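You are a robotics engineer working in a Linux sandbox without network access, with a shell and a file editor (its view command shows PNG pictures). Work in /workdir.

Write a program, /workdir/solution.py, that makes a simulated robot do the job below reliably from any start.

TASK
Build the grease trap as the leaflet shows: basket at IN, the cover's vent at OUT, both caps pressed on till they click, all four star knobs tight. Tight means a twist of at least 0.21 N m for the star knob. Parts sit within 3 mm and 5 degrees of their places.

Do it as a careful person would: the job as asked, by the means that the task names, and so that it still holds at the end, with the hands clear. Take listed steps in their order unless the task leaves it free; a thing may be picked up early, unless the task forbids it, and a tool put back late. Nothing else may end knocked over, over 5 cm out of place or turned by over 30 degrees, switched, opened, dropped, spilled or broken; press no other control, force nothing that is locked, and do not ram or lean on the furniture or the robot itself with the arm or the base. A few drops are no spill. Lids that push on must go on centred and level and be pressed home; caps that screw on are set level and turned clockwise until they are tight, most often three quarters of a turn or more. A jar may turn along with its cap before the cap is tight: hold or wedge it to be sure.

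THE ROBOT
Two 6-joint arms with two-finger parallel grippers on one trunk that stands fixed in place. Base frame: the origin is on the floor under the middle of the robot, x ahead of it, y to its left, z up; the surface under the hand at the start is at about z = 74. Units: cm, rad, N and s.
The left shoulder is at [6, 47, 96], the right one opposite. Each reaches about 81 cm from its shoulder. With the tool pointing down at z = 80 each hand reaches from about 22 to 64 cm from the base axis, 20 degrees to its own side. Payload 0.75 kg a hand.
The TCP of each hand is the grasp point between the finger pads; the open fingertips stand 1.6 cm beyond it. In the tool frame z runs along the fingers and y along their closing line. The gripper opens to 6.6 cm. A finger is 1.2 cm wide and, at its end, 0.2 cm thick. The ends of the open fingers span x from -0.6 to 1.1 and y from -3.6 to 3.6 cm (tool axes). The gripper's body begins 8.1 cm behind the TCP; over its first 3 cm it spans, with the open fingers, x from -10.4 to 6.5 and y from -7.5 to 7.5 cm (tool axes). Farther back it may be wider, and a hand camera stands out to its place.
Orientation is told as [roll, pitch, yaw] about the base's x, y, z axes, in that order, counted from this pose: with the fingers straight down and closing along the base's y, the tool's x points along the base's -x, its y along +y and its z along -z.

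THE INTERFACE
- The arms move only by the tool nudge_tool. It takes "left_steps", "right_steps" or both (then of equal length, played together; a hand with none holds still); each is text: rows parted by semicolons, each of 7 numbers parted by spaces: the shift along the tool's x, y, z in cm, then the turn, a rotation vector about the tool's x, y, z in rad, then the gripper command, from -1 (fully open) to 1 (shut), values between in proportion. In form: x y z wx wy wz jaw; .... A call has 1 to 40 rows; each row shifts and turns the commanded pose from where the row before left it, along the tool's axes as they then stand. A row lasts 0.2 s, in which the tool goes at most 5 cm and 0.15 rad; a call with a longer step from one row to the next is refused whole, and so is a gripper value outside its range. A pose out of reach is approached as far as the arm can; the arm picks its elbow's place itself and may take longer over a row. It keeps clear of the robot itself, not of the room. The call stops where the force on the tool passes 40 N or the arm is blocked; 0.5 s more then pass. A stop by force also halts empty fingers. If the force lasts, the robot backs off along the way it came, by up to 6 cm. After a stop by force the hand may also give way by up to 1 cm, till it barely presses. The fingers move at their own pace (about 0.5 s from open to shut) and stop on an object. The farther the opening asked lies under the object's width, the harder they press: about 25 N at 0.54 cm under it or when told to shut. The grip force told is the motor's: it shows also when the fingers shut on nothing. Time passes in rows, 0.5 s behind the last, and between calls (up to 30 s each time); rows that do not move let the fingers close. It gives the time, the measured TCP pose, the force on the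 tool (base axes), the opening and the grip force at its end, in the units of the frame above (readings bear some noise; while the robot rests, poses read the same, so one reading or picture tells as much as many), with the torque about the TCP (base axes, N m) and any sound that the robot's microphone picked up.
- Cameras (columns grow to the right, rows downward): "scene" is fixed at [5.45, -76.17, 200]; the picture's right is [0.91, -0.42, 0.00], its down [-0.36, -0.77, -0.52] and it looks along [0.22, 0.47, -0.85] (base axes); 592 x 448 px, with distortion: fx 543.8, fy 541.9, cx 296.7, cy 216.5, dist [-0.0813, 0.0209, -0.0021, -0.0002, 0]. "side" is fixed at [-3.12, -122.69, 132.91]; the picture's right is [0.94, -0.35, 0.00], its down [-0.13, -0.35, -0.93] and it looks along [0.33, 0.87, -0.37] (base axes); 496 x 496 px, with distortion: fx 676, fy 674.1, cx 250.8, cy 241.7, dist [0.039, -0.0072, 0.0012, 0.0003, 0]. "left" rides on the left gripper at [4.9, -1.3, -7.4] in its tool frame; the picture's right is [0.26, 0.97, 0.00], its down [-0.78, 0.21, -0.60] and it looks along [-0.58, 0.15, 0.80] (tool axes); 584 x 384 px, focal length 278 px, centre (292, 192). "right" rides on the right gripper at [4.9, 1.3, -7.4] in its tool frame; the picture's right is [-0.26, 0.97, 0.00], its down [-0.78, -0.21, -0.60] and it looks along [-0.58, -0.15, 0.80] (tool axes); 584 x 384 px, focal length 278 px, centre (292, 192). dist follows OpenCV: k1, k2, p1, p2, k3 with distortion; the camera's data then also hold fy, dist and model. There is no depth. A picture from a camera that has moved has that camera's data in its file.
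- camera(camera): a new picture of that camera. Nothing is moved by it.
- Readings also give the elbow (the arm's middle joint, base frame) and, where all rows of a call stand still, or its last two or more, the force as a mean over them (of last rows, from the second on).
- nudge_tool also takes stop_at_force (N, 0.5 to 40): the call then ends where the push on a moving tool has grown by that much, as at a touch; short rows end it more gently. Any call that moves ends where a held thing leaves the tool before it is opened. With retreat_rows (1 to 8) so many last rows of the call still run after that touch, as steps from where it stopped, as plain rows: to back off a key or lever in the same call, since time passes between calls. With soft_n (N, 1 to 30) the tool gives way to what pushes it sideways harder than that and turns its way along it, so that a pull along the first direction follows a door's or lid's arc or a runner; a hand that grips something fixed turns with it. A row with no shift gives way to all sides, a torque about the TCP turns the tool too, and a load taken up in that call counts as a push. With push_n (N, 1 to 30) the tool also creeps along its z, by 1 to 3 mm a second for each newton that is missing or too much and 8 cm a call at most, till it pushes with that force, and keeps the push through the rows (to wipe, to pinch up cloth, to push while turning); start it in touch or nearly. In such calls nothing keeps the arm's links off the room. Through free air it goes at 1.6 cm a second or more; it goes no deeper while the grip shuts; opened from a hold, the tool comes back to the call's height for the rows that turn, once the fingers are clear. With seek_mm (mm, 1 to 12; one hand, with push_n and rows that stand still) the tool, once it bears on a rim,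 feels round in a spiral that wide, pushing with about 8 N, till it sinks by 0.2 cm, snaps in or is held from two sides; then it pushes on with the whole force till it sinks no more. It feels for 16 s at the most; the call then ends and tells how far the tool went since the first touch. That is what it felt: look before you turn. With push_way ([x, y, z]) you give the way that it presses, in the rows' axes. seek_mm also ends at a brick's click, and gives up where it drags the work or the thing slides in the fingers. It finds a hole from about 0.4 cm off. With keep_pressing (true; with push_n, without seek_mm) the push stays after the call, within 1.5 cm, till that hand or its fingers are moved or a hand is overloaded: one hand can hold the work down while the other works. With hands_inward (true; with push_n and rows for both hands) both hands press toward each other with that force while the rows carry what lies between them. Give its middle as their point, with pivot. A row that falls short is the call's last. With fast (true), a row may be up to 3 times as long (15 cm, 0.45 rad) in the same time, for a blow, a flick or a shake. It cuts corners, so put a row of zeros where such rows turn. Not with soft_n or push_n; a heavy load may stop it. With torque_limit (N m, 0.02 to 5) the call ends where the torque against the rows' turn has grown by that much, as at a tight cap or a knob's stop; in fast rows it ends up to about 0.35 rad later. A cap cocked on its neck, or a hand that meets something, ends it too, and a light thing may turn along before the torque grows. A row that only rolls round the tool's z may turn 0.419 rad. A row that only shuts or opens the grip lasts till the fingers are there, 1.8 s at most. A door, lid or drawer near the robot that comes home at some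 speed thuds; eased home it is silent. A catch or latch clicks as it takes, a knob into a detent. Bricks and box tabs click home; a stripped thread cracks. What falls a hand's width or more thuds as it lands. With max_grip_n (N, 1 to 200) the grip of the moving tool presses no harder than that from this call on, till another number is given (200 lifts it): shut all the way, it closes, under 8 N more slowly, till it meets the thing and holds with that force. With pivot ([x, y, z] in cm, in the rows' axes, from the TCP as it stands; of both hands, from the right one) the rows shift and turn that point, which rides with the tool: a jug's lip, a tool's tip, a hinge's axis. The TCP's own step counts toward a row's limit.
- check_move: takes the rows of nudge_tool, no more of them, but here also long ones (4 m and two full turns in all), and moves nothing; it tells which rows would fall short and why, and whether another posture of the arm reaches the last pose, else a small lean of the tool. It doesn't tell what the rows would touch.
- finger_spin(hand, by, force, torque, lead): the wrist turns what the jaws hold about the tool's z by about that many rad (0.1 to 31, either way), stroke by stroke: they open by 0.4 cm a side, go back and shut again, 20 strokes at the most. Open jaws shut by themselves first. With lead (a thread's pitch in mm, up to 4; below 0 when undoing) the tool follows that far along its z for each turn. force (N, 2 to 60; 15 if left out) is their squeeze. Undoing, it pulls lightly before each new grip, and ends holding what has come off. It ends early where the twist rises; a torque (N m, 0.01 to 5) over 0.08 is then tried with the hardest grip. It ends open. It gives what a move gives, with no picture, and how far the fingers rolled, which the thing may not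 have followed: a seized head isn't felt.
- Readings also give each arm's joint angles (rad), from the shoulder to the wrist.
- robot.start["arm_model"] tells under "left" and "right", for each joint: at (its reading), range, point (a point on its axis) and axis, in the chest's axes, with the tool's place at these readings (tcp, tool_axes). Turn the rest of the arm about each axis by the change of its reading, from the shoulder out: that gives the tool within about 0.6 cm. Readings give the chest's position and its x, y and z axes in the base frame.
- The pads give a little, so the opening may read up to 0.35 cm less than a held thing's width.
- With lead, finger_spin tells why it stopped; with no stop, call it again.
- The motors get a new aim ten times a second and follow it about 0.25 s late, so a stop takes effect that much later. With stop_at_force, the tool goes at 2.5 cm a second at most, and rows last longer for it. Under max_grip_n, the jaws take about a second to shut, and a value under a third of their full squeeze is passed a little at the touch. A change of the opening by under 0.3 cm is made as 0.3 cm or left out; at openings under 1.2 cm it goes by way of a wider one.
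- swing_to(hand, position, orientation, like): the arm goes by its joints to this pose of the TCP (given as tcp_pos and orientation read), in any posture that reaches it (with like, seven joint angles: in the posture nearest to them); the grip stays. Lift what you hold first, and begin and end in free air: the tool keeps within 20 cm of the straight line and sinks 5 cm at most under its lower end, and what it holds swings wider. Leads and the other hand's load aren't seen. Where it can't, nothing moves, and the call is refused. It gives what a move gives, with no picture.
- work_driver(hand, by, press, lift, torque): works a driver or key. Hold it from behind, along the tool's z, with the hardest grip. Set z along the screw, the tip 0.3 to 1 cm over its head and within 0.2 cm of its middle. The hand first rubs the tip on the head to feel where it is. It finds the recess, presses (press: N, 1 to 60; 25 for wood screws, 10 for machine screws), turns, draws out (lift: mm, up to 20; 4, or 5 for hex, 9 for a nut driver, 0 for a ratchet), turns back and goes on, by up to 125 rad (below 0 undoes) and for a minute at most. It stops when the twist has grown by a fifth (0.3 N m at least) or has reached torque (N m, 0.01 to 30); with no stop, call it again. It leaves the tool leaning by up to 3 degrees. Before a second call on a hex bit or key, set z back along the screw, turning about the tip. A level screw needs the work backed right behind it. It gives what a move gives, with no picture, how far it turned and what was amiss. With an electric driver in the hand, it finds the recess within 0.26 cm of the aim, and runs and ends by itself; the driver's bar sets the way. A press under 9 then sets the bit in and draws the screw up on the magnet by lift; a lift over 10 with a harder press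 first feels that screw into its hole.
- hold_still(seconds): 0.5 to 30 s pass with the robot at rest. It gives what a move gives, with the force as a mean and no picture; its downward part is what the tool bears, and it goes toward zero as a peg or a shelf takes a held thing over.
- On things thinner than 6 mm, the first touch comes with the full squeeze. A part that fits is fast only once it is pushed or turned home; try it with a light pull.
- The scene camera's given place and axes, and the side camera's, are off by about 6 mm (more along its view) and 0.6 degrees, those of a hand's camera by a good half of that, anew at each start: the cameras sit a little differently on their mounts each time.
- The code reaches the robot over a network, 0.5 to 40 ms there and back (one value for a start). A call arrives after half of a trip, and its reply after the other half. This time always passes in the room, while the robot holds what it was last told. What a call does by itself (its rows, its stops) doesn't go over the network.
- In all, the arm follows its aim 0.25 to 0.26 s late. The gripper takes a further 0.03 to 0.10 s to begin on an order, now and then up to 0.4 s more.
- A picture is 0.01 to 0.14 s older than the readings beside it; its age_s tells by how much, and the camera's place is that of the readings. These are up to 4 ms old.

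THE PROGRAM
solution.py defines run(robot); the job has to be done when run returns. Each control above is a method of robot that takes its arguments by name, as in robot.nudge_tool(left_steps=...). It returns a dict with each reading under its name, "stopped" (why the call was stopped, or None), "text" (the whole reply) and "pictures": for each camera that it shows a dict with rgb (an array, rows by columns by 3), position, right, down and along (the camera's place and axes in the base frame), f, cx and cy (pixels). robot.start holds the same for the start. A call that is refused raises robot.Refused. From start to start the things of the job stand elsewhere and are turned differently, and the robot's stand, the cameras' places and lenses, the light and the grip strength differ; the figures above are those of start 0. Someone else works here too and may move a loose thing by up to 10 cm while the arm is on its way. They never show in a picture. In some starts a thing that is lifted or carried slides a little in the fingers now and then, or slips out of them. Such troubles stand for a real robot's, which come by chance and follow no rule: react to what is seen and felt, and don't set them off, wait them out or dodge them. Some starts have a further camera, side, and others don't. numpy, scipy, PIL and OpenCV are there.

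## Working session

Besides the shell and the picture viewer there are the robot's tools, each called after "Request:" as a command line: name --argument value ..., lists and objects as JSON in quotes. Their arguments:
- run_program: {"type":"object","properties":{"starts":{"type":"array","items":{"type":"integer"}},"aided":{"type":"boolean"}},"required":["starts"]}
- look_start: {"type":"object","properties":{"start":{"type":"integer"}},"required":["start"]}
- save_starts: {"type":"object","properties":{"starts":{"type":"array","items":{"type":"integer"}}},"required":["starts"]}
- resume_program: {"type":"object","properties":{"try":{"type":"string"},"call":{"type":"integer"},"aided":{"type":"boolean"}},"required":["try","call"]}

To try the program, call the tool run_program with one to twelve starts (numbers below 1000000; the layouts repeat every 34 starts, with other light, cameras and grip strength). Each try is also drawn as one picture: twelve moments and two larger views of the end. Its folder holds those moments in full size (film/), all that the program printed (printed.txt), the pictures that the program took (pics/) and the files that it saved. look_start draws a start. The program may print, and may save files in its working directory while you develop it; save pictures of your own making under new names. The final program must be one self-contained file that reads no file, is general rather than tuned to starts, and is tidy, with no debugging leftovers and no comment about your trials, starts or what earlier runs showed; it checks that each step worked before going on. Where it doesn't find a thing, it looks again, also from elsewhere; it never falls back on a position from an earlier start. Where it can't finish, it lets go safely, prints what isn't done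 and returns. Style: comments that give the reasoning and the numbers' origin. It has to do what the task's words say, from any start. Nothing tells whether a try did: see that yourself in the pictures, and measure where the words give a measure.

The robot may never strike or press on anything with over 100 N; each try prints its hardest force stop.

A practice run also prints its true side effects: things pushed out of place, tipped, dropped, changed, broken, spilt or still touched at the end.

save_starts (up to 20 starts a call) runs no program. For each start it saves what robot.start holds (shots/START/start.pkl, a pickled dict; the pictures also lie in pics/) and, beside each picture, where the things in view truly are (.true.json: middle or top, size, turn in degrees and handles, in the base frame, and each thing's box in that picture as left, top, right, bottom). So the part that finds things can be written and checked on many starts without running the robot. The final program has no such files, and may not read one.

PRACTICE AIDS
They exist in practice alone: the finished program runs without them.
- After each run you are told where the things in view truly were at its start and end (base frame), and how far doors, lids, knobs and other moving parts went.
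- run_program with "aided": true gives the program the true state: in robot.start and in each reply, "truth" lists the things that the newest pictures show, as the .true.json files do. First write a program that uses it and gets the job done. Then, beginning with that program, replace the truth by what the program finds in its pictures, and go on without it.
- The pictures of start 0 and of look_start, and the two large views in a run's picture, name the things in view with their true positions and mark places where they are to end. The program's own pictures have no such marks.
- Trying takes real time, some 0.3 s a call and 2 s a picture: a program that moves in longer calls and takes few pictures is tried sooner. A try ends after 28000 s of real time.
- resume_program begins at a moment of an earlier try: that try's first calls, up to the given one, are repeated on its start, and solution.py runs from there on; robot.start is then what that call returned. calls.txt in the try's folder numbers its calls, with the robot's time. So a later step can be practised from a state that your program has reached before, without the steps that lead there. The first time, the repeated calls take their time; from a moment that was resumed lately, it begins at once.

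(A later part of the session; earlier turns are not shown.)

```bash
cd /workdir; cat dev/m7_find.py dev/m8_world.py
```

```text
from m6_calib import *
# ======================================================================================
# Finding: a part's colour tells where it is, its outline how it lies, its edges the exact pose.
# ======================================================================================


def rest_poses(shape, turns):
    """The ways in which a shape with this many like sides can lie on the plane z = 0."""
    grid = shape.middle + shape.half * np.random.default_rng(0).uniform(-1, 1, (20000, 3))
    weight = grid[shape.depth(grid) > 0].mean(0)
    planes = ConvexHull(shape.corners).equations
    heights = -(planes[:, :3] @ weight + planes[:, 3])
    downs, poses = [], []
    for k in np.argsort(heights):
        down = planes[k, :3]
        # It stays on a face if its centre of weight is over that face, or all but.
        if ((planes[:, :3] @ (weight + heights[k] * down) + planes[:, 3]).max() < 0.02
                and all(down @ rot(Z * n * 2 * np.pi / turns) @ d < 0.97 for d in downs for n in range(turns))):
            downs.append(down)
            axis = unit(np.cross(down, -Z)) if abs(down[2]) < 0.9999 else X
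            poses.append(frame(rot(axis * np.arccos(np.clip(-down[2], -1, 1))), -planes[k, 3] * Z))
    return poses


class Kind:
    """What a sort of thing looks like. It is the same after 1 / turns of a turn about its z."""

    def __init__(self, name, colour, turns, tumbles=True, painted=None):
        self.name, self.colour, self.turns, self.shape = name, colour, turns, SHAPES[name]
        self.rests = rest_poses(self.shape, turns) if tumbles else [np.eye(4)]
        self.bodies = [solid.corners for solid in self.shape.solids]
        self.painted = painted or self.bodies
        # For keeping clear of other things: points 1.2 cm apart on its edges, and 2.5 cm apart in between.
        grids = np.vstack([list(product(*(np.linspace(a, b, int((b - a) / 2.5) + 2) for a, b in zip(c.min(0), c.max(0)))))
                           for c in self.bodies])
        points = np.vstack([self.shape.points, grids[self.shape.depth(grids) > -0.01]])
        self.balls = np.pad(points[np.unique(np.floor(points / 1.2), axis=0, return_index=True)[1]], ((0, 0), (0, 1)))


def rack_slot(k):
    return shift(RACK_SLOTS[k], 7.5, 0.8)


RACK_STAND = shift(-8.0, -9.0, 2.0)
PLATES = ("weir plate", "weir plate", "scum plate", "scum plate")       # as they come in the rack
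SHAPES["full rack"] = joined([(SHAPES["rack"], np.eye(4)),
                              *((SHAPES[name], rack_slot(k)) for k, name in enumerate(PLATES))], 0.7)
KINDS = {kind.name: kind for kind in (
    Kind("tank", "blue", 1, False, [solid.corners for solid in (box(-13, 13, -8, 8, 0, RIM),
                                                                 box(-13, 13, -9.9, 9.9, RIM - 0.4, RIM))]),
    Kind("closed tank", "blue", 1, False), Kind("cover", "blue", 1, False),
    Kind("full rack", "yellow", 1, False, [solid.corners for solid in SHAPES["full rack"].solids[-6:]]),
    Kind("rack", "plywood", 1, False), Kind("board", "plywood", 2, False),
    Kind("basket", "orange", 2), Kind("weir plate", "pale", 2), Kind("scum plate", "yellow", 2),
    Kind("inlet pipe", "grey", 2), Kind("outlet tee", "dark", 1), Kind("star knob", "dark", 6),
    Kind("rodding cap", "red", 12), Kind("vent cap", "green", 12))}


def in_work_area(points):
    """The hands reach no farther; the leaflet and the box of cloths with their like colours lie beyond."""
    return (points[..., 0] > 20) & (points[..., 0] < 77) & (np.abs(points[..., 1]) < 72)


def colours(view):
    """Masks by colour ratios, which neither shade nor exposure changes. The limits lie midway between the
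    kit's colours; the greys are told from the table's wood as this picture shows it."""
    r, g, b = np.log(cv2.GaussianBlur(view.rgb, (0, 0), 0.8) + 10).transpose(2, 0, 1)
    red, blue, warm, value = r - g, b - g, r - b, view.rgb.mean(2)
    masks = {"blue": binary_fill_holes(warm < -0.2),            # tank and cover bear white labels
             "green": (red < -0.2) & (blue < -0.2), "red": (red > 0.5) & (blue > -0.35 * red),
             "orange": (red > 0.33) & (blue < -0.3 * red) & (blue > -1.9 * red),
             "yellow": (red > 0) & (blue < -0.5) & (blue < -2.3 * red)}
    spots = view.on_plane(np.indices(value.shape)[::-1].transpose(1, 2, 0), TABLE)
    wood = view.free & in_work_area(spots) & (warm > 0.15) & (warm < 0.65) & (red > 0) & (value > 60)
    tone, light = (np.percentile(warm[wood], 40), np.percentile(value[wood], 60)) if wood.any() else (0.25, 180)
    wood &= (warm > 0.62 * tone) & (value > 0.6 * light)
    wood = cv2.morphologyEx(wood.astype(np.uint8), cv2.MORPH_OPEN, np.ones((5, 5), np.uint8))
    table = np.zeros_like(wood)                 # the floor beyond it is grey as well
    if wood.any():
        cv2.fillConvexPoly(table, cv2.convexHull(cv2.findNonZero(wood)), 1)
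        masks["plywood"] = (wood > 0) & (cv2.blur(blue, (5, 5)) < np.percentile(blue[wood > 0], 75) - 0.07)
    masks["table"] = table > 0
    plain = masks["table"] & (warm > -0.2) & (red > -0.2) & (red < 0.3)
    masks["grey"] = plain & ((warm < 0.45 * tone) | (warm < 0.9 * tone) & (value < 0.58 * light))
    masks["dark"], masks["pale"] = masks["grey"] & (value < 0.8 * light), masks["grey"] & (value > 0.6 * light)
    return masks


class Outlines:
    """Where a picture has a kind's colour, and where it would if the thing were there."""

    def __init__(self, view, kind, others):
        self.view, self.kind = view, kind
        if view.colours is None:
            view.colours = colours(view)
        solids = [apply(T, solid.corners) for shape, T in others for solid in shape.solids
                  if np.ptp(solid.corners, axis=0)[:2].min() < 27]         # things lie on the boards, not behind
        self.known = view.free & (cv2.dilate(view.silhouette(solids), np.ones((5, 5), np.uint8)) == 0)
        if kind.colour in ("dark", "grey", "pale"):
            self.known &= view.colours["table"]
        self.mask = self.known & view.colours.get(kind.colour, False)

    def match(self, T):
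        """The share of the outline at T that can be seen, and how well this and the colour cover each other."""
        outline = self.view.silhouette([apply(T, corners) for corners in self.kind.painted])
        rim = 2 * int(0.2 * np.sqrt(outline.sum())) + 1
        around = cv2.dilate(outline, np.ones((rim, rim), np.uint8)) > 0
        seen = self.known & (outline > 0)
        return seen.sum() / max(outline.sum(), 1), (seen & self.mask).sum() / max((seen | around & self.mask).sum(), 1)

    def guesses(self, near=None):
        """For each patch of colour, the poses at rest whose outlines match it best."""
        view, kind = self.view, self.kind
        corners = np.vstack(kind.painted)
        middle, radius = (corners.min(0) + corners.max(0)) / 2, norm(np.ptp(corners, axis=0)) / 2
        floor = TABLE + (0.0 if kind.name.endswith(("tank", "rack", "board")) else 0.4)
        rests = [(n, turn(Z * yaw) @ rest) for n, rest in enumerate(kind.rests)
                 for yaw in np.arange(0, 2 * np.pi / (kind.turns if abs(rest[2, 2]) > 0.99 else 1) - 0.01, np.pi / 12)]
        joined = cv2.dilate(self.mask.astype(np.uint8), np.ones((31, 31) if kind.colour == "plywood" else (3, 3)))
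        count, labels, stats, centres = cv2.connectedComponentsWithStats(joined)
        for k in 1 + np.argsort(-stats[1:, cv2.CC_STAT_AREA]):
            spot = view.on_plane(centres[k], floor + apply(kind.rests[0], middle)[2])
            size = radius * view.f[0] / ((spot - view.pose[:3, 3]) @ view.pose[:3, 2])
            blob = self.mask & (labels == k)
            if (not in_work_area(spot) or not 0.25 * size ** 2 < blob.sum() < 9 * size ** 2 or size < 5
                    or near is not None and norm(spot[:2] - near[:2]) > radius + 2):
                continue
            # Patch and outlines are drawn at a scale that makes the thing 40 pixels across.
            scale = 20 / size
            warp = np.c_[scale * np.eye(2), 48 - scale * centres[k]]
            patch, known = (cv2.warpAffine(cv2.GaussianBlur(a.astype(np.float32), (0, 0), 0.4 / scale), warp, (97, 97))
                            for a in (blob, self.known))
            scored = []
            for n, rest in rests:
                height = floor + apply(rest, middle)[2]
                at = view.on_plane(centres[k], height) - rest[:3, :3] @ middle
                outline = np.zeros((61, 61), np.uint8)
                for body in kind.painted:
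                    pixels = (view.project(body @ rest[:3, :3].T + at) - centres[k]) * scale + 30
                    cv2.fillConvexPoly(outline, cv2.convexHull(np.rint(16 * pixels).astype(np.int32)), 1, shift=4)
                both, seen = (cv2.matchTemplate(a, outline.astype(np.float32), cv2.TM_CCORR) for a in (patch, known))
                overlaps = both / (seen + patch.sum() - both + 0.1 * (outline.sum() - seen))
                for _ in range(4 if blob.sum() > 1.15 * outline.sum() / scale ** 2 else 1):     # two things as one patch
                    _, overlap, _, best = cv2.minMaxLoc(overlaps)
                    cv2.circle(overlaps, best, 4, 0, -1)
                    at = view.on_plane(centres[k] + (np.array(best) - 18) / scale, height) - rest[:3, :3] @ middle
                    scored.append((overlap, n, frame(rest[:3, :3], at)))
            scored.sort(key=lambda entry: -entry[0])
            room = [10] if len(kind.rests) == 1 else [2] * len(kind.rests)
            for overlap, n, T in scored:
                if room[n] and overlap > max(0.3, 0.78 * scored[0][0]):
                    room[n] -= 1
                    yield T


def find(kind, views, others, near=None, hint=None):
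    """The best fit of a thing of this kind, none of the others, that the first view shows; or None.
    `near` limits the search to that place, and `hint` is a pose to try besides those at rest."""
    view, best = views[0], None
    outlines = Outlines(view, kind, others)
    cov = spread(0.3 + 0.05 * kind.shape.radius, 0.4, 7 if len(kind.rests) > 1 else 1, 7)
    if view.arm is None:
        cov = cov + spread(0.8, 0.5, 0.7, 0)
    elif not view.arm.calibrated:
        cov = cov + spread(2, 2, 4, 0)
    for T in [*([] if hint is None else [hint]), *outlines.guesses(near)]:
        found = fit(kind.shape, T, cov, views, others, keep=2)
        if found and found.count > 25:
            seen, overlap = outlines.match(found.pose)
            # A small round part looks much the same from all sides; it is more likely to stand than to lie.
            found.merit = found.share * overlap ** 0.5 * min(seen / 0.6, 1) * (1 if tilt_of(found.pose) < 0.5 else 0.87)
            if found.share > 0.35 and seen > 0.35 and overlap > 0.35 and (best is None or found.merit > best.merit):
                best = found
    return best
from m7_find import *
# ======================================================================================
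# The world: where everything is, how to look at it, and how to get there without touching anything.
# ======================================================================================
PARKED = np.array([-0.9, -0.35, 2.0, 0, 1.3, 0])        # beside the table, out of the other arm's way
ABOUT_FACE = turn(np.pi * Z)
FARTHEST = 80.0                                         # the leaflet and the box of cloths stand beyond this x


class Thing:
    def __init__(self, name, pose):
        self.name, self.kind, self.shape, self.pose = name, copy(KINDS[name]), SHAPES[name], pose
        self.seat = None                        # its pose in the tank's frame, once it is built in
        self.misses = []                        # grasps that have failed on it
        self.clicked = False

    @property
    def middle(self):
        return apply(self.pose, self.shape.middle)


class World:
    def __init__(self, robot):
        self.robot = robot
        self.arms = self.left, self.right = Arm(robot, "left"), Arm(robot, "right")
        self.calibration = Calibration(self.arms)
        self.things, self.pieces, self.tank, self.scene = [], [], None, None
        self.table = self.stations = self.station_costs = None
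        self.floor = TABLE + 18                 # till all has been seen, stay well above the tank's height

    def other(self, arm):
        return self.right if arm is self.left else self.left

    def named(self, *names):
        return [thing for thing in self.things if thing.name in names]

    def others(self, *without):
        """Shapes and poses of the things, but for these."""
        for arm in self.arms:
            if arm.held:
                arm.held.pose = arm.tool @ arm.hold
        return [(thing.shape, thing.pose) for thing in self.things if thing not in without]

    def set_tank(self, pose):
        self.tank.pose = pose
        for thing in self.things:
            if thing.seat is not None:
                thing.pose = pose @ thing.seat

    def absorb(self, part):
        """A finished part counts as a piece of the tank; its bright edges help to see where that stands."""
        self.things.remove(part)
        self.pieces.append(part)
        if part.name == "cover":                # only the pipes' plates stay in sight
            self.things[0] = self.tank = Thing("closed tank", self.tank.pose)
            self.pieces = [piece for piece in self.pieces if piece.name in FITTINGS]
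        bare = SHAPES[self.tank.name]
        self.tank.shape = self.tank.kind.shape = joined(
            [(bare, np.eye(4)), *((piece.shape, piece.seat) for piece in self.pieces)], bare.pitch)

    # ---- keeping clear ----

    def gaps(self, balls, things, floor=None):
        """How far each ball stays from the table and from these things, told up to 3 cm."""
        points, radii = balls[..., :3].reshape(-1, 3), balls[..., 3].ravel()
        gaps = np.minimum(points[:, 2] - radii - (self.floor if floor is None else floor), 3.0)
        for shape, T in things:
            local = apply(inv(T), points)
            near = np.flatnonzero((np.abs(local - shape.middle) - shape.half).max(1) - radii < gaps)
            gaps[near] = np.minimum(gaps[near], -shape.depth(local[near]) - radii[near])
        return gaps.reshape(balls.shape[:-1])

    def room(self, arm, path):
        """The least gap at each posture. The other arm is given 2 cm more than the things."""
        balls, partner = arm.balls(path), self.other(arm)
        gaps = self.gaps(balls, self.others(arm.held)).min(1)
        return np.minimum(gaps, between(balls, partner.balls([partner.q])[0]) - 2)

    def route(self, arm, goal):
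        """A free way by the joints to this posture, rising as little as it has to at either end; or None."""
        def raised(q, height):
            T = shift(height * Z) @ chain(arm.side, q)[0]
            inward = unit((arm.shoulder - T[:3, 3]) * [1, 1, 0])
            poses = np.array([shift(cm * inward) @ T for cm in range(25)])
            return arm.joints(poses[np.argmax(arm.margin(poses) > 0)]) if height else q

        start, best = arm.q, (-1.0, None)
        for up, down in sorted(product((0, 4, 8, 13, 19), repeat=2), key=sum):
            corners = [start, raised(start, up), raised(goal, down), goal]
            path = np.vstack([start, *(np.linspace(a, b, int(np.abs((b - a) * [55, 55, 45, 20, 20, 8]).max() / 1.5) + 2)[1:]
                                       for a, b in zip(corners, corners[1:]))])
            balls = arm.balls(path)
            way = np.r_[0, np.cumsum(np.linalg.norm(np.diff(balls[..., :3], axis=0), axis=2).max(1))]
            gaps = self.room(arm, path)
            # The arm cuts corners by about 1 cm, so ask for 2.2; the ends may be tighter, and open up from there.
            needs = np.minimum(2.2, np.minimum(min(gaps[0], 0.7 * gaps[0]) + 0.08 * way,
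                                               min(gaps[-1], 0.7 * gaps[-1]) + 0.08 * (way[-1] - way)))
            out = balls[..., 0].max(1)
            spare = min((gaps - needs).min(), max(FARTHEST, out[0] + 1, out[-1] + 1) - out.max())
            if spare > -0.05:
                return path[1:]
            if spare > best[0] and gaps[1:-1].min() > min(0.2, gaps[0], gaps[-1]):
                best = spare, path[1:]
        return best[1]

    def go(self, arm, goal):
        """Take the arm to a posture or a pose of its tool."""
        goal = arm.joints(goal) if goal.ndim == 2 else goal
        path = self.route(arm, goal)
        if path is None and np.abs(self.other(arm).q - PARKED).max() > 0.2 and not self.other(arm).held:
            self.go(self.other(arm), PARKED)
            path = self.route(arm, goal)
        if path is None:
            raise Setback(f"no free way for the {arm.name} arm")
        if not arm.follow(path, pace=3.0 if arm.held else 4.0):
            raise Setback(f"the {arm.name} arm was stopped: {arm.reply['stopped']}")

    # ---- looking ----

    def picture(self, arm):
        view, partner = arm.picture(), self.other(arm)
        balls = partner.balls([partner.q])[0]
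        view.blank_balls(balls[balls[:, 3] > 0] + [0, 0, 0, 0.15])
        return view

    def look(self, arm, spot, distance, cost, target=None, keep_off=None):
        """Go to the free viewpoint with the least cost(ways of looking, postures), and take a picture."""
        poses = arm.viewpoints(spot, distance)
        eyes, postures = (poses @ arm.mount)[:, :3, 3], arm.joints(poses)
        costs = cost(unit(spot - eyes), postures) + 0.25 * (np.abs(postures - arm.q) * [1, 1, 1, 1, 1, 0.4]).max(1)
        costs += np.maximum(np.abs(postures[:, 3]) - 1.2, 0)            # a forearm that is rolled far sticks out
        for shape, T in self.others(target, self.other(arm).held):
            costs += 2 * (shape.entry(apply(inv(T), spot), apply(inv(T), eyes)) < 1)
        arm.jaw = OPEN
        for k in np.argsort(costs)[:150]:
            if (self.room(arm, postures[[k]])[0] > 2.0 and arm.balls(postures[[k]])[..., 0].max() < FARTHEST - 4
                    and (keep_off is None or between(arm.balls(postures[[k]]), keep_off)[0] > 4.5)):
                self.go(arm, postures[k])
                return self.picture(arm)
        raise Setback(f"the {arm.name} hand has no place to look from")

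    def look_down(self, arm, spot, distance, target=None, unlike=None):
        """Look from above, or from 30 degrees aside of an earlier view, which tells the distance."""
        def cost(ways, _):
            lean = np.arccos(-ways[:, 2])
            if unlike is None:
                return lean
            return 0.6 * lean + 2 * np.maximum(0.55 - np.arccos(np.clip(ways @ unit(spot - unlike.pose[:3, 3]), -1, 1)), 0)
        return self.look(arm, spot, distance, cost, target)

    def sweep(self, arms, around):
        """Pictures of the table by these arms, beginning with the parts of it that lie nearest to a point."""
        spots = [(arm, np.array([x, -arm.side * y, TABLE + 1])) for arm in arms
                 for x in (38, 60) for y in (3, 26, 50)]
        for arm, spot in sorted(spots, key=lambda entry: norm(entry[1] - around)):
            try:
                self.make_way(arm, spot)
                yield self.look_down(arm, spot, 40)
            except Setback as setback:
                print(f"a look is left out: {setback}")

    def make_way(self, arm, spot):
        """Park the other arm if it is about this spot."""
        partner = self.other(arm)
        if not partner.held and norm((partner.tool[:3, 3] - spot)[:2]) < 42:
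            self.go(partner, PARKED)

    # ---- the first look round ----

    def calibrate(self):
        """Find the tank, and let both arms look at it out of six postures that differ as much as they can."""
        for arm in self.arms:
            arm.follow(np.linspace(arm.q, PARKED, 12)[1:], pace=4.5)
        shape, middle = SHAPES["tank"], np.array([48, 0, TABLE + 7])
        self.scene = View(self.robot.camera(camera="scene")["pictures"]["scene"])
        for view in concat([self.scene], self.sweep(self.arms, middle)):
            found = find(KINDS["tank"], [view], [])
            if found and found.share > 0.4:
                break
        else:
            raise Setback("the tank is nowhere to be seen")
        mark = None
        for arm in self.arms:
            used, seen = [], 0

            def cost(ways, postures):
                apart = [np.linalg.norm((postures - q) * [2, 2, 2, 1, 1.5, 0.7], axis=1) for q in used]
                return np.arccos(-ways[:, 2]) - (np.min(apart, 0) if used else 0) + (np.abs(postures[:, 5]) > 2.2)

            self.go(self.other(arm), PARKED)
            while seen < 6:
                if len(used) > 14:
                    raise Setback(f"the {arm.name} camera does not make out the tank")
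                if mark is None:
                    mark = self.calibration.add_mark(shape, level(found.pose, STAND), spread(2.5, 0.15, 0.1, 4))
                    votes = 0
                view = self.look(arm, apply(mark.pose, 7 * Z), 37, cost)
                used.append(arm.q)
                found = self.calibration.look_for(mark, view)
                if found and found.share > 0.33:
                    # Only the ribs and the cradle tell IN from OUT, so all pictures vote on that.
                    same, other = (fit(shape, found.pose @ way, spread(0.3, 0.3, 0.5, 0.5), [view])
                                   for way in (np.eye(4), ABOUT_FACE))
                    votes += same.score - other.score
                    if other.score > same.score:
                        same = other
                        same.pose = other.pose @ ABOUT_FACE
                    self.calibration.add(mark, view, same)
                    seen += 1
                elif found := find(KINDS["tank"], [view], []):      # it has been moved
                    mark = None
            arm.calibrated = True
        self.tank = Thing("tank", mark.pose if votes > 0 else mark.pose @ ABOUT_FACE)
        self.things = [self.tank]

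    def survey(self, arm, names):
        """Look over this arm's side of the table till one thing has been found for each name."""
        views, names = [], list(names)
        for view in self.sweep([arm], np.array([45, -40 * arm.side, TABLE])):
            views.append(view)
            if len(views) < 4:
                continue
            for name in list(names):
                pose = self.pick_out(arm, KINDS[name], views)
                if pose is not None:
                    self.add(name, pose)
                    names.remove(name)
            if not names:
                break
        return names

    def pick_out(self, arm, kind, views):
        """The pose of a further thing of this kind on which the views agree, or None."""
        others, large = self.others(), kind.shape.radius > 15

        def agreed(pose):
            found = fit(kind.shape, pose, spread(1.3, 0.4, 1, 2) if large else spread(0.5, 0.5, 6, 5), views, others)
            if found and found.share > 0.38:
                seen, overlaps = np.array([Outlines(view, kind, others).match(found.pose) for view in views]).T
                found.backers = (np.minimum(seen, overlaps) > 0.35).sum()
                found.merit = found.share * (seen @ overlaps / (seen.sum() + 0.01)) ** 0.5
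                return found

        singles = [find(kind, [view], others) for view in views + [self.scene] * int(large)]
        for found in sorted(filter(None, (agreed(single.pose) for single in singles if single)), key=lambda f: -f.merit):
            if not large and found.backers < 2:                     # a small thing fits many a dark edge
                views.append(self.look_down(arm, apply(found.pose, kind.shape.middle), 36))
                found = agreed(found.pose)
            if found and (found.merit > 0.3 if large else found.backers > 1):
                return found.pose

    def look_round(self):
        """Find the whole kit. Each half comes on a board of its own; what is not there is sought on the other side."""
        self.calibrate()
        missing = self.survey(self.right, ["full rack", "basket", "outlet tee"])
        missing = self.survey(self.left, ["cover", "board", "rodding cap", "vent cap", *["star knob"] * 4, *missing])
        for arm in (self.right, self.left):
            missing = missing and self.survey(arm, missing)
        if set(missing) - {"board"}:
            raise Setback(f"not found: {', '.join(missing)}")
        self.floor = TABLE
        self.outline_table()

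    def outline_table(self):
        """The table is sure to be under all that lies on it; the boards keep 4 cm from its edge."""
        points = [apply(thing.pose, thing.shape.solids[0].corners * 1.2) for thing in self.named("rack", "board")]
        self.table = ConvexHull(np.vstack([*points, *(thing.middle for thing in self.things)])[:, :2]).equations

    def add(self, name, pose):
        if name != "full rack":
            self.things.append(Thing(name, level(pose) if name == "board" else pose))
            return
        rack = level(pose)
        new = [Thing("inlet pipe", rack @ RACK_STAND), *(Thing(n, rack @ rack_slot(k)) for k, n in enumerate(PLATES))]
        self.things += [Thing("rack", rack), *new]


def between(balls, fixed):
    """For each set of balls, its least gap to the fixed ones. The fingers' many small balls are thinned out."""
    balls, fixed = (b[..., (b.reshape(-1, *b.shape[-2:])[0, :, 3] > 1) | (np.arange(b.shape[-2]) % 5 == 0), :]
                    for b in (balls, fixed))
    apart = np.linalg.norm(balls[..., None, :3] - fixed[:, :3], axis=-1) - balls[..., None, 3] - fixed[:, 3]
    return apart.min((-1, -2))


def level(T, z=TABLE):
    """The nearest pose that stands on the table."""
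    return flat(T[0, 3], T[1, 3], z, yaw_of(T))
```

```bash
cd /workdir; cat dev/m9_plan.py dev/ma_station.py dev/mb_handle.py
```

```text
from m8_world import *
# ======================================================================================
# Planning: which grasp serves both where a part lies and where it has to go, and where the tank should stand.
# ======================================================================================
BACK = 4.5                                      # the hand comes in and leaves along its fingers, from this far


class Step:
    """A part and its seat in the tank's frame. Counted from there upward, it first meets its guides at `mouth`
    and is clear of the tank at `clear`. A knob is turned clockwise by `twist` to start its thread."""

    def __init__(self, name, x, y, z, mouth, clear, twist=0.0):
        self.name, self.seat, self.mouth, self.clear = name, shift(x, y, z), mouth, clear
        self.turns = [np.eye(4), turn(-twist * Z)] if twist else [np.eye(4)]
        count = 12 if twist else KINDS[name].turns
        self.seats = np.array([self.seat @ turn(Z * k * 2 * np.pi / count) for k in range(count)])


# In the leaflet's order.
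STEPS = [Step("basket", CRADLE, 0, 0.2, 12.6, 14.3),
         *(Step(name, x, 0, 0.2, 12.6, 15.0) for name, x in zip(("weir plate", "scum plate") * 2, SLOTS)),
         Step("inlet pipe", -NOTCH, 0, 6.2, 6.6, 8.4), Step("outlet tee", NOTCH, 0, 6.2, 6.6, 13.0),
         Step("rodding cap", VENT, 0, 10.1, 0.7, 4.0), Step("cover", 0, 0, RIM, 1.4, 3.5),
         *(Step("star knob", x, y, RIM + LID, 0.9, 2.8, twist=0.6) for x, y in STUDS),
         Step("vent cap", VENT, 0, RIM + 0.85, 1.0, 2.8)]


def pinches(points, closings, along, width, most, beyond=(0.0,), cost=0.0):
    """Grasps that close on a point along one of these axes. The fingers point `along`, leaned by up to `most`
    degrees round the closing axis, and the point lies so many cm beyond the TCP. The first of each is best."""
    grasps = []
    for point, closing, lean, depth, s in product(points, closings, np.arange(-most, most + 1, 7.5), beyond, BOTH):
        z = rot(closing * lean * DEG) @ along
        grasps.append((frame(np.c_[np.cross(s * closing, z), s * closing, z], point - depth * z), width,
                       cost + 0.06 * norm(np.subtract(point, points[0])) + 0.6 * abs(depth - beyond[0])))
    return grasps


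def bar_pinches(points, across, width, height, beyond):
    """Grasps on a level bar. For more reach the hand may roll round the bar and pinch it corner to corner."""
    rolls = [(roll, rot(np.cross(across, Z) * roll)) for roll in np.array([0, -10, 10, -20, 20, -30, 30]) * DEG]
    return [grasp for roll, R in rolls
            for grasp in pinches(points, [R @ across], R @ -Z, width * np.cos(roll) + height * abs(np.sin(roll)),
                                 45, [beyond], 2.5 * abs(roll))]


def round_z(count, start=0.0):
    return [rot(Z * (start + k * np.pi / count)) @ X for k in range(count)]


class Grasps:
    """Tool poses in a part's frame, with the width that the fingers meet and what speaks against each."""

    def __init__(self, name, grasps, spare=1.5):
        poses, widths, costs = (np.array(column) for column in zip(*grasps))
        openings = np.minimum(widths + spare, OPEN)
        balls = np.array([placed(hand_balls(opening), pose) for opening, pose in zip(openings, poses)])
        gaps = -SHAPES[name].depth(balls[..., :3].reshape(-1, 3)).reshape(len(poses), -1) - balls[..., 3]
        free = gaps.min(1) > 0.2                # the open hand has to fit round the part itself
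        self.poses, self.widths, self.costs, self.openings, self.balls = (
            a[free] for a in (poses, widths, costs, openings, balls))


TOP_EDGE = pinches([(0, y, 11.3) for y in (0, -2, 2, -4, 4)], [X], -Z, 0.4, 45, [0.2])
GRASPS = {
    "tank": Grasps("tank", [grasp for x, y in product(BOTH, BOTH)
                            for grasp in pinches([(x * NOTCH, y * 4.9, 11.6)], [X], -Z, 0.3, 30, [0.2])], 1.8),
    "closed tank": Grasps("closed tank", pinches([(0, 0, RIM + 3.5)], [Y], -Z, 1.36, 45)),
    "basket": Grasps("basket", bar_pinches([(0, y, 11.25) for y in (0, -2, 2)], X, 1.2, 1.1, 0.3)),
    "weir plate": Grasps("weir plate", TOP_EDGE, 1.4),
    "scum plate": Grasps("scum plate", TOP_EDGE, 1.4),
    "inlet pipe": Grasps("inlet pipe", pinches([(0, y, 5.5) for y in (0, -1, 1)], [X], -Z, 1.1, 45, [0.7, 1.0])
                         + pinches([(x, 0, 2.6) for x in (-1.8, 1.8)], [Y], -Z, 3.2, 180, [0.3, 0.9], 0.6)),
    "outlet tee": Grasps("outlet tee",
                         pinches([(RISER, 0, z) for z in (2.6, 3.6, 1.0)], [Y], -Z, 3.2, 180, [0.2, 0.8])
                         + pinches([(0, y, 5.5) for y in (0, -1.6, 1.6)], [X], -Z, 1.1, 90, [0.7])
                         + pinches([(RISER, 0, z) for z in (-1.0, -3.0)], round_z(8), -Z, 3.2, 180, [0.5], 0.3)),
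    "rodding cap": Grasps("rodding cap", pinches([(0, 0, 1.55)], round_z(6), -Z, 3.66, 45, [0.9, 1.15])),
    "vent cap": Grasps("vent cap", pinches([(0, 0, 0.95)], round_z(6), -Z, 2.84, 45, [0.9, 1.1, 1.3])),
    "star knob": Grasps("star knob", pinches([(0, 0, 1.1)], round_z(3, np.pi / 6), -Z, 2.75, 45, [0.8, 1.0, 1.2])),
    "cover": Grasps("cover", bar_pinches([(0.1, 0, 3.5)], Y, 1.36, 1.05, 0.0)),
}


class Planner(World):
    def grasp_costs(self, arm, thing, poses, rise, chosen=None):
        """For a thing at each of these poses, the cost of each grasp as far as the arm's reach decides:
        it has to come in along the fingers and to rise this far. Infinite where it cannot."""
        grasps = GRASPS[thing.name]
        tools = poses[:, None] @ grasps.poses[slice(None) if chosen is None else chosen]
        lean = np.arccos(np.clip(-tools[..., 2, 2], -1, 1))
        costs = np.full(lean.shape, np.inf)
        steep = lean < 58 * DEG
        tools = tools[steep]
        margin = np.min([arm.margin(T) for T in (tools, tools @ shift(-BACK * Z), shift(rise * Z) @ tools)], 0)
        costs[steep] = np.where(margin > 0.02, 0.9 * lean[steep] ** 2 + 2.5 * np.maximum(0.3 - margin, 0)
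                                + 0.04 * np.abs(arm.joints(tools)[:, 5]), np.inf)
        return costs

    def crowding(self, thing, pose, chosen, others):
        """What it costs that the open hand comes near to other things in these grasps; infinite if it meets one."""
        grasps = GRASPS[thing.name]
        balls = placed(grasps.balls[chosen].reshape(-1, 4), pose).reshape(len(chosen), -1, 4)
        back = np.pad(-(pose @ grasps.poses[chosen])[:, None, :3, 2], ((0, 0), (0, 0), (0, 1)))
        gaps = self.gaps(np.concatenate([balls + cm * back for cm in (0, 1.5, BACK)], 1), others)
        least = gaps.min(1)
        return np.where(least > 0.08, 12 * (np.maximum(1 - gaps, 0) ** 2).mean(1) + 2 * np.maximum(0.5 - least, 0), np.inf)

    def usable(self, arm, thing, poses, rise, chosen=None):
        """The whole cost of each grasp for the thing at each of these poses."""
        costs, others = self.grasp_costs(arm, thing, poses, rise, chosen), self.others(thing)
        index = np.arange(costs.shape[1]) if chosen is None else np.asarray(chosen)
        for pose, row in zip(poses, costs):
            reached = np.flatnonzero(np.isfinite(row))
            if len(reached):
                row[reached] += self.crowding(thing, pose, index[reached], others)
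        return costs

    def rise_for(self, thing):
        """How far a thing has to be lifted to come free."""
        heights = np.arange(1.5, 15, 1.0)
        gaps = self.gaps(placed(thing.kind.balls, np.array([shift(h * Z) @ thing.pose for h in heights])),
                         self.others(thing)).min(1)
        return heights[np.argmax(gaps > min(0.9, gaps.max() - 0.01))]

    def own_costs(self, thing):
        """What speaks against each grasp in itself, and for being like one that has failed."""
        grasps = GRASPS[thing.name]
        return grasps.costs + sum(1.5 * np.exp(-np.linalg.norm(grasps.poses - grasps.poses[k], axis=(1, 2)) ** 2 / 2)
                                  for k in thing.misses)

    def choose(self, step, without=()):
        """The loose part for a step that is easiest to take."""
        def cost(thing):
            return min((self.usable(arm, thing, thing.pose[None], 3.0)[0] + self.own_costs(thing)).min()
                       for arm in self.arms)

        loose = [thing for thing in self.named(step.name) if thing.seat is None and thing not in without]
        return min(loose, key=cost) if len(loose) > 1 else loose[0]

    def plan(self, thing, step):
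        """The next move of a part: (arm, grasp, pose to put it at, whether that is its seat in the tank).
        Where no grasp serves at both ends, the part is first set down so that it can be taken anew."""
        own, goals, best = self.own_costs(thing), self.tank.pose @ step.seats, (np.inf,)
        takes = {arm: self.usable(arm, thing, thing.pose[None], self.rise_for(thing))[0] + own for arm in self.arms}
        puts = {arm: 1.5 * np.max([self.usable(arm, thing, goals @ way, step.clear) for way in step.turns], 0)
                for arm in self.arms}
        for arm in self.arms:
            costs = takes[arm] + puts[arm]
            goal, grasp = np.unravel_index(np.argmin(costs), costs.shape)
            best = min(best, (costs[goal, grasp], arm, grasp, goals[goal], True), key=lambda plan: plan[0])
        if best[0] > 2.6 and "plate" not in thing.name:             # a plate does not stand by itself
            best = min(best, self.plan_stop(thing, takes, {arm: puts[arm].min(0) + own for arm in self.arms}),
                       key=lambda plan: plan[0])
        if best[0] > 9:
            raise Setback(f"no grasp reaches the {thing.name} and its place")
        return best[1:]

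    def resting_places(self, thing):
        """Poses in which a thing would lie steadily: on the table, on one board or on the cover."""
        kind, others = thing.kind, self.others(thing)
        rests = [rest for rest in kind.rests if abs(tilt_of(rest) - 58 * DEG) < 0.04 or abs(rest[2, 1]) > 0.9
                 ] if thing.name == "outlet tee" else [np.eye(4)]
        turned = np.array([turn(Z * yaw) @ rest for rest in rests
                           for yaw in np.arange(0, 2 * np.pi / kind.turns - 0.01, np.pi / 6)])
        pitch = 3.0 if kind.shape.radius > 3 else 2.0
        poses = []
        for support in [None, *self.named("rack", "board", "closed tank")]:
            if support:
                top = support.shape.solids[0].corners.max(0)
                cells = np.mgrid[-top[0]:top[0]:pitch, -top[1]:top[1]:pitch, top[2]:top[2] + 1]
                spots = apply(support.pose, cells.reshape(3, -1).T)
            else:
                spots = np.mgrid[25:62:pitch, -60:60:pitch, TABLE:TABLE + 1].reshape(3, -1).T
            for spot in spots:
                at = shift(spot) @ turned
                points = placed(kind.balls, at)[..., :3] - spot
                feet = spot + np.where(points[..., 2:] < 0.4, points, 0) * (0.2 if thing.name == "cover" else 1)
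                if support:
                    inside = (top[:2] - np.abs(apply(inv(support.pose), feet)[..., :2])).min(-1)
                else:
                    inside = np.min([self.on_table(feet), *(-board.shape.depth(
                        apply(inv(board.pose), feet + 0.4 * Z).reshape(-1, 3)).reshape(len(at), -1)
                        for board in self.named("rack", "board"))], 0)
                poses += list(at[inside.min(1) > 1.0])
        poses = np.array(poses)
        balls = placed(kind.balls, poses)       # its underside is raised, so that the support does not count
        balls[..., 2] = np.maximum(balls[..., 2], balls[..., 2].min(1, keepdims=True) + 1.5)
        return poses[self.gaps(balls, others).min(1) > 1.3]

    def on_table(self, points):
        """How far points lie inside the part of the table that is known for sure: where things have lain."""
        return -(points[..., :2] @ self.table[:, :2].T + self.table[:, 2]).max(-1)

    def plan_stop(self, thing, takes, puts):
        """The best place to set a thing down between a grasp that takes it and one that builds it in."""
        places, best = self.resting_places(thing), (np.inf,)
        for first, second in product(takes, puts):
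            pairs = [(arm, costs, np.argsort(costs)[:min(60, np.isfinite(costs).sum())])
                     for arm, costs in ((first, takes[first]), (second, puts[second]))]
            if not len(places) or not all(len(chosen) for _, _, chosen in pairs):
                continue
            hopes = sum((self.grasp_costs(arm, thing, places, 3.0, chosen) + costs[chosen]).min(1)
                        for arm, costs, chosen in pairs) + 0.01 * np.linalg.norm(places[:, :3, 3] - thing.middle, axis=1)
            for k in np.argsort(hopes)[:40]:
                if hopes[k] + 1.0 < best[0]:
                    down, up = (self.usable(arm, thing, places[[k]], 3.0, chosen)[0] + costs[chosen]
                                for arm, costs, chosen in pairs)
                    best = min(best, (down.min() + up.min() + 1.0, first, pairs[0][2][np.argmin(down)], places[k], False),
                               key=lambda plan: plan[0])
        return best
from m9_plan import *
# ======================================================================================
# Stations. Neither arm reaches all over the tank from above, so the tank is drawn to where they do.
# ======================================================================================
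UPRIGHT_REACH = 56.5                            # from the shoulder, for a hand that turns a knob without leaning


def level_poses(places):
    """Poses on the table for rows of x, y and yaw."""
    poses = np.tile(np.eye(4), (len(places), 1, 1))
    poses[:, :3, :3] = Rotation.from_rotvec(np.outer(places[:, 2], Z)).as_matrix()
    poses[:, :3, 3] = np.c_[places[:, :2], np.full(len(places), STAND)]
    return poses


def place_of(T):
    return np.array([T[0, 3], T[1, 3], yaw_of(T)])


def haul(a, b):
    """How far the tank's ends travel between places."""
    return np.linalg.norm((b - a)[..., :2], axis=-1) + 13 * np.abs(wrap((b - a)[..., 2]))


class Stations(Planner):
    def leeway(self, places):
        """How far the tank at these places is from meeting a loose thing, or from leaving the table."""
        points = np.vstack([apply(thing.pose, thing.kind.balls[:, :3]) for thing in self.things
                            if thing is not self.tank and thing.seat is None])
        points = points[np.abs(points[:, 1]) < 36]
        half = np.c_[np.where(points[:, 2] > TABLE + 6, 15.6, 13), np.where(points[:, 2] > TABLE + 11, 9.9, 8)]
        poses = level_poses(places)
        gaps = [(np.abs((points - part[:, None, :3, 3]) @ part[:, :3, :2]) - half).max(2).min(1)
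                for part in np.array_split(poses, len(poses) // 200 + 1)]
        feet = placed(np.array([(x * 13, y * 8, 0, 0) for x, y in product(BOTH, BOTH)], float), poses)
        return np.minimum(np.concatenate(gaps) - 1.2, self.on_table(feet).min(1) + 1.0)

    def rate_stations(self):
        """List the places where the tank can stand, and what each step would cost with the tank there."""
        places = np.mgrid[33:60:1.5, -14:17:1.5, -np.pi:np.pi - 0.01:np.pi / 18].reshape(3, -1).T
        self.stations = places[self.leeway(places) > 0]
        things = []
        for step in STEPS:
            things.append(self.choose(step, things))
        self.station_costs = np.array([self.rate(thing, step) for thing, step in zip(things, STEPS)]).T

    def rate(self, thing, step):
        poses = level_poses(self.stations)
        grasps, turns, seats = GRASPS[thing.name], thing.kind.turns, poses @ step.seat
        reach = np.min([np.linalg.norm(seats[:, :2, 3] - arm.shoulder[:2], axis=1) for arm in self.arms], 0)
        turning = (thing.name == "star knob") * np.interp(reach - UPRIGHT_REACH, (-2, 0, 0.1), (0, 0.3, 3.0))
        if thing.seat is not None:
            return 4 * turning
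        alike = np.array([thing.pose @ turn(Z * k * 2 * np.pi / turns) for k in range(turns)])
        own = grasps.costs + self.crowding(thing, self.tank.pose @ step.seat, np.arange(len(grasps.costs)),
                                           [(self.tank.shape, self.tank.pose)])
        fitting, best = np.flatnonzero(own < own.min() + (0.01 if turns > 2 else 2)), np.inf
        for arm in self.arms:
            takes = self.usable(arm, thing, alike, self.rise_for(thing)).min(0)
            # A part can be set down and taken anew, but there is little room for that where both arms reach.
            detour = np.inf if "plate" in thing.name else 2.5 if np.isfinite(takes).any() and thing.name != "cover" else 5
            takes = own[fitting] + np.minimum(takes[fitting], detour)
            good = np.argsort(takes)[:80]
            puts = np.vstack([self.grasp_costs(arm, thing, part, step.clear, fitting[good])
                              for part in np.array_split(seats, 8)])
            best = np.minimum(best, (1.5 * puts + takes[good]).min(1))
        beside = (np.abs(((thing.middle - poses[:, :3, 3])[:, None] @ poses[:, :3, :2])[:, 0]) - (13, 9.9)).max(1)
        best += 0.1 * np.maximum(9 - beside, 0) * (thing.middle[2] < TABLE + 8)        # the hand needs room by the part
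        return np.minimum(best + turning, 12)

    def best_station(self, costs):
        """Where the tank should go for steps with these costs, with at most one more move to come; None to stay."""
        def effort(a, b):
            return 1.3 + 0.03 * haul(a, b)

        places, here, totals = self.stations, place_of(self.tank.pose), costs.sum(1)
        for k in range(1, costs.shape[1]):
            tails = costs[:, k:].sum(1)
            later = np.argsort(tails)[:30]
            totals = np.minimum(totals, costs[:, :k].sum(1) + (effort(places[:, None], places[later]) + tails[later]).min(1))
        nearest, best = np.argmin(haul(here, places)), np.argmin(totals + effort(here, places))
        if haul(here, places[nearest]) > 3 or totals[best] + effort(here, places[best]) < totals[nearest]:
            return places[best]

    def station_for(self, thing, step, test):
        """The best station for a part's step at which the test raises no setback; None if the tank is there."""
        costs, here = self.station_costs[:, STEPS.index(step):].copy(), self.tank.pose
        costs[:, 0] = self.rate(thing, step)
        for _ in range(8):
            goal = self.best_station(costs)
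            self.set_tank(here if goal is None else level_poses(goal[None])[0])
            try:
                test()
                return goal
            except Setback as setback:
                costs[haul(place_of(self.tank.pose), self.stations) < 6, 0] += 8
                reason = setback
            finally:
                self.set_tank(here)
        raise reason

    def way_to(self, goal):
        """Places of the tank, a cm apart, that lead to the goal: straight, or with a turn at a roomy spot."""
        here, ways = place_of(self.tank.pose), []
        for angle in wrap(goal[2] - here[2]) + np.array([-2 * np.pi, 0, 2 * np.pi]):
            end = np.r_[goal[:2], here[2] + angle]
            spots = np.mgrid[38:57:2.0, -10:13:2.0].reshape(2, -1).T
            if abs(angle) < 4.5:
                ways += [[here, end]] + [[here, np.r_[spot, here[2]], np.r_[spot, end[2]], end] for spot in spots]

        def filled(corners, every):
            return np.vstack([here, *(np.linspace(a, b, int(norm((b - a) * [1, 1, 13]) / every) + 2)[1:]
                                      for a, b in zip(corners, corners[1:]))])

        def cost(corners):
            places = filled(corners, 2.5)
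            return (np.linalg.norm(np.diff(places, axis=0) * [1, 1, 13], axis=1).sum()
                    + 30 * np.maximum(0.5 - self.leeway(places), 0).sum())

        return filled(min(ways, key=cost), 1.0)

    def best_pinch(self, thing, poses):
        """The arm and grasp that draw a thing farthest along these poses, and through how many of them."""
        loose = [(other.shape, other.pose) for other in self.things if other is not thing and other.seat is None]
        best = (-np.inf,)
        for arm in self.arms:
            first = self.usable(arm, thing, poses[:1], 0)[0] + self.own_costs(thing)
            chosen = np.flatnonzero(np.isfinite(first))
            if len(chosen):
                costs = self.grasp_costs(arm, thing, poses, 0, chosen)
                costs += [self.crowding(thing, pose, chosen, loose) for pose in poses]
                # Each cm gained is worth a little, and arriving saves a new grasp.
                worth = (0.06 * np.arange(len(poses)) + (np.arange(len(poses)) == len(poses) - 1))[:, None]
                worth = worth - np.maximum.accumulate(costs) - 0.3 * first[chosen]
                worth[:min(3, len(poses) - 1)] = -np.inf
                last, k = np.unravel_index(np.argmax(worth), worth.shape)
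                best = max(best, (worth[last, k], arm, chosen[k], last + 1), key=lambda pinch: pinch[0])
        if best[0] == -np.inf:
            raise Setback(f"neither hand can draw the {thing.name} on")
        return best[1:]
from ma_station import *
# ======================================================================================
# Handling: locating a thing closely, taking it, drawing it along and setting it down.
# ======================================================================================
SEEN = 0.36                                     # right fits find 0.42 to 0.8 of the edges, wrong ones under 0.3


class Handler(Stations):
    def free_arms(self):
        return [arm for arm in self.arms if not arm.held]

    def built_in(self):
        return [thing for thing in self.things if thing.seat is not None]

    def close_views(self, thing):
        """Two pictures of where a thing should be, 30 degrees apart, from as near as shows all of it."""
        spot = thing.middle
        arm = min(self.free_arms(), key=lambda arm: norm(spot - arm.shoulder))
        distance = min(15 + 1.5 * thing.shape.radius, 35)
        self.make_way(arm, spot)
        first = self.look_down(arm, spot, distance, thing)
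        return [first, self.look_down(arm, spot, distance, thing, first)]

    def recognise(self, thing, views, hint):
        """Set a thing's pose from pictures that show it about where the hint says. False if they do not."""
        near = apply(hint, thing.shape.middle)
        found = fit(thing.shape, hint, spread(0.5, 0.4, 2, 3), views, self.others(thing))
        others = self.besides(thing)
        if not found or found.share < 0.45 or thing.shape.radius < 3:      # small things fit almost anywhere
            found = find(thing.kind, views, others, near, hint) or find(thing.kind, views[::-1], others, near)
        if not found:
            return False
        # What lies about level does so exactly, unless the pictures clearly say otherwise.
        if tilt_of(found.pose) < 12 * DEG:
            loose, upright = (fit(thing.shape, T, spread(0.3, 0.3, tilt, 5), views, others) for T, tilt in (
                (found.pose, 3), (flat(*found.pose[:3, 3], yaw_of(found.pose)), 0.2)))
            found = upright if upright and loose and upright.score > 0.85 * loose.score else found
        self.set_pose(thing, found.pose)
        return True

    def besides(self, thing):
        """The things that stay where they are if this one is moved."""
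        return self.others(thing, *(self.built_in() if thing is self.tank else ()))

    def set_pose(self, thing, pose):
        if thing is self.tank:                  # its ends look alike, but nobody has turned it right round
            self.set_tank(pose if pose[:3, 0] @ thing.pose[:3, 0] > 0 else pose @ ABOUT_FACE)
        elif thing.kind.turns == 12 and tilt_of(pose) > 0.1:        # a round thing: let its x lie level
            thing.pose = pose @ turn(Z * np.arctan2(-pose[2, 0], pose[2, 1]))
        else:
            thing.pose = pose

    def locate(self, thing):
        """Look at a thing where it should be; if it is not there, search the table from there outward."""
        if self.recognise(thing, self.close_views(thing), thing.pose):
            return
        for view in self.sweep(self.free_arms(), thing.middle):
            found = find(thing.kind, [view], self.besides(thing))
            if found:
                self.set_pose(thing, found.pose)
                if self.recognise(thing, self.close_views(thing), thing.pose):
                    return
        raise Setback(f"the {thing.name} is nowhere to be seen")

    def take(self, arm, thing, grasp):
        """Close the fingers on a thing, after a last look from just behind the grasp."""
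        grasps = GRASPS[thing.name]
        grip, width = grasps.poses[grasp], grasps.widths[grasp]
        self.make_way(arm, thing.middle)
        arm.jaw = grasps.openings[grasp]
        self.go(arm, thing.pose @ grip @ shift(-BACK * Z))
        found = fit(thing.shape, thing.pose, spread(0.2, 0.06, 0.5, 1.5), [self.picture(arm)], self.others(thing))
        if not found or found.share < SEEN:
            raise Setback(f"the {thing.name} is no longer where it was")
        if thing is self.tank:
            self.set_tank(found.pose)
        else:
            thing.pose = found.pose
        tool = thing.pose @ grip
        arrived = arm.move(tool @ shift(-3.2 * Z), tool, pace=1.3)
        if arrived:
            arm.settle(tool, 0.12)
            arm.grip(0.0)
        if not arrived or not max(width - 0.45, 0.12) < arm.opening < width + 0.45:
            opening = arm.opening
            thing.misses.append(grasp)
            self.release(arm)
            raise Setback(f"the fingers missed the {thing.name}: they stand {opening:.1f} cm apart")
        arm.held, arm.hold, arm.width = thing, inv(arm.tool) @ thing.pose, arm.opening
        arm.hold[1, 3] -= apply(arm.hold, grip[:3, 3])[1]           # the fingers draw it to their middle

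    def lift(self, arm):
        """Raise the held thing till it is free, as far as the arm reaches."""
        poses = np.array([shift(cm * Z) @ arm.tool for cm in np.linspace(self.rise_for(arm.held), 0.5, 10)])
        if not arm.move(poses[np.argmax(arm.margin(poses) > -0.1)], pace=1.3) or not arm.still_holds():
            raise Setback(f"the {arm.held.name} did not come up")

    def release(self, arm):
        """Open the fingers by 0.7 cm a side, or by twice that if there is room, and draw them back."""
        arm.ease()
        others, arm.held = self.others(), None
        narrow, wide = np.minimum(arm.opening + np.array([1.4, 2.8]), OPEN)
        arm.grip(wide if self.gaps(placed(hand_balls(wide), arm.tool), others).min() > 0.4 else narrow)
        arm.move(arm.tool @ shift(-BACK * Z), pace=1.5)

    def drag(self, goal):
        """Draw the tank to a station by an end wall or the cover's handle, with as many grasps as that needs."""
        tank = self.tank
        for _ in range(0 if goal is None else 8):
            self.locate(tank)
            if haul(place_of(tank.pose), goal) < 1.5:
                return
            poses = level_poses(self.way_to(goal))
            arm, grasp, count = self.best_pinch(tank, poses)
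            self.go(self.other(arm), PARKED)
            self.take(arm, tank, grasp)
            grip = inv(level(tank.pose, tank.pose[2, 3])) @ arm.tool
            poses[:, 2, 3] = tank.pose[2, 3]
            if arm.follow(arm.joints(poses[1:count] @ grip), pace=1.5):
                arm.settle(poses[count - 1] @ grip, 0.3)
            pose = level(arm.tool @ arm.hold, STAND)
            self.release(arm)
            self.set_tank(pose)
```

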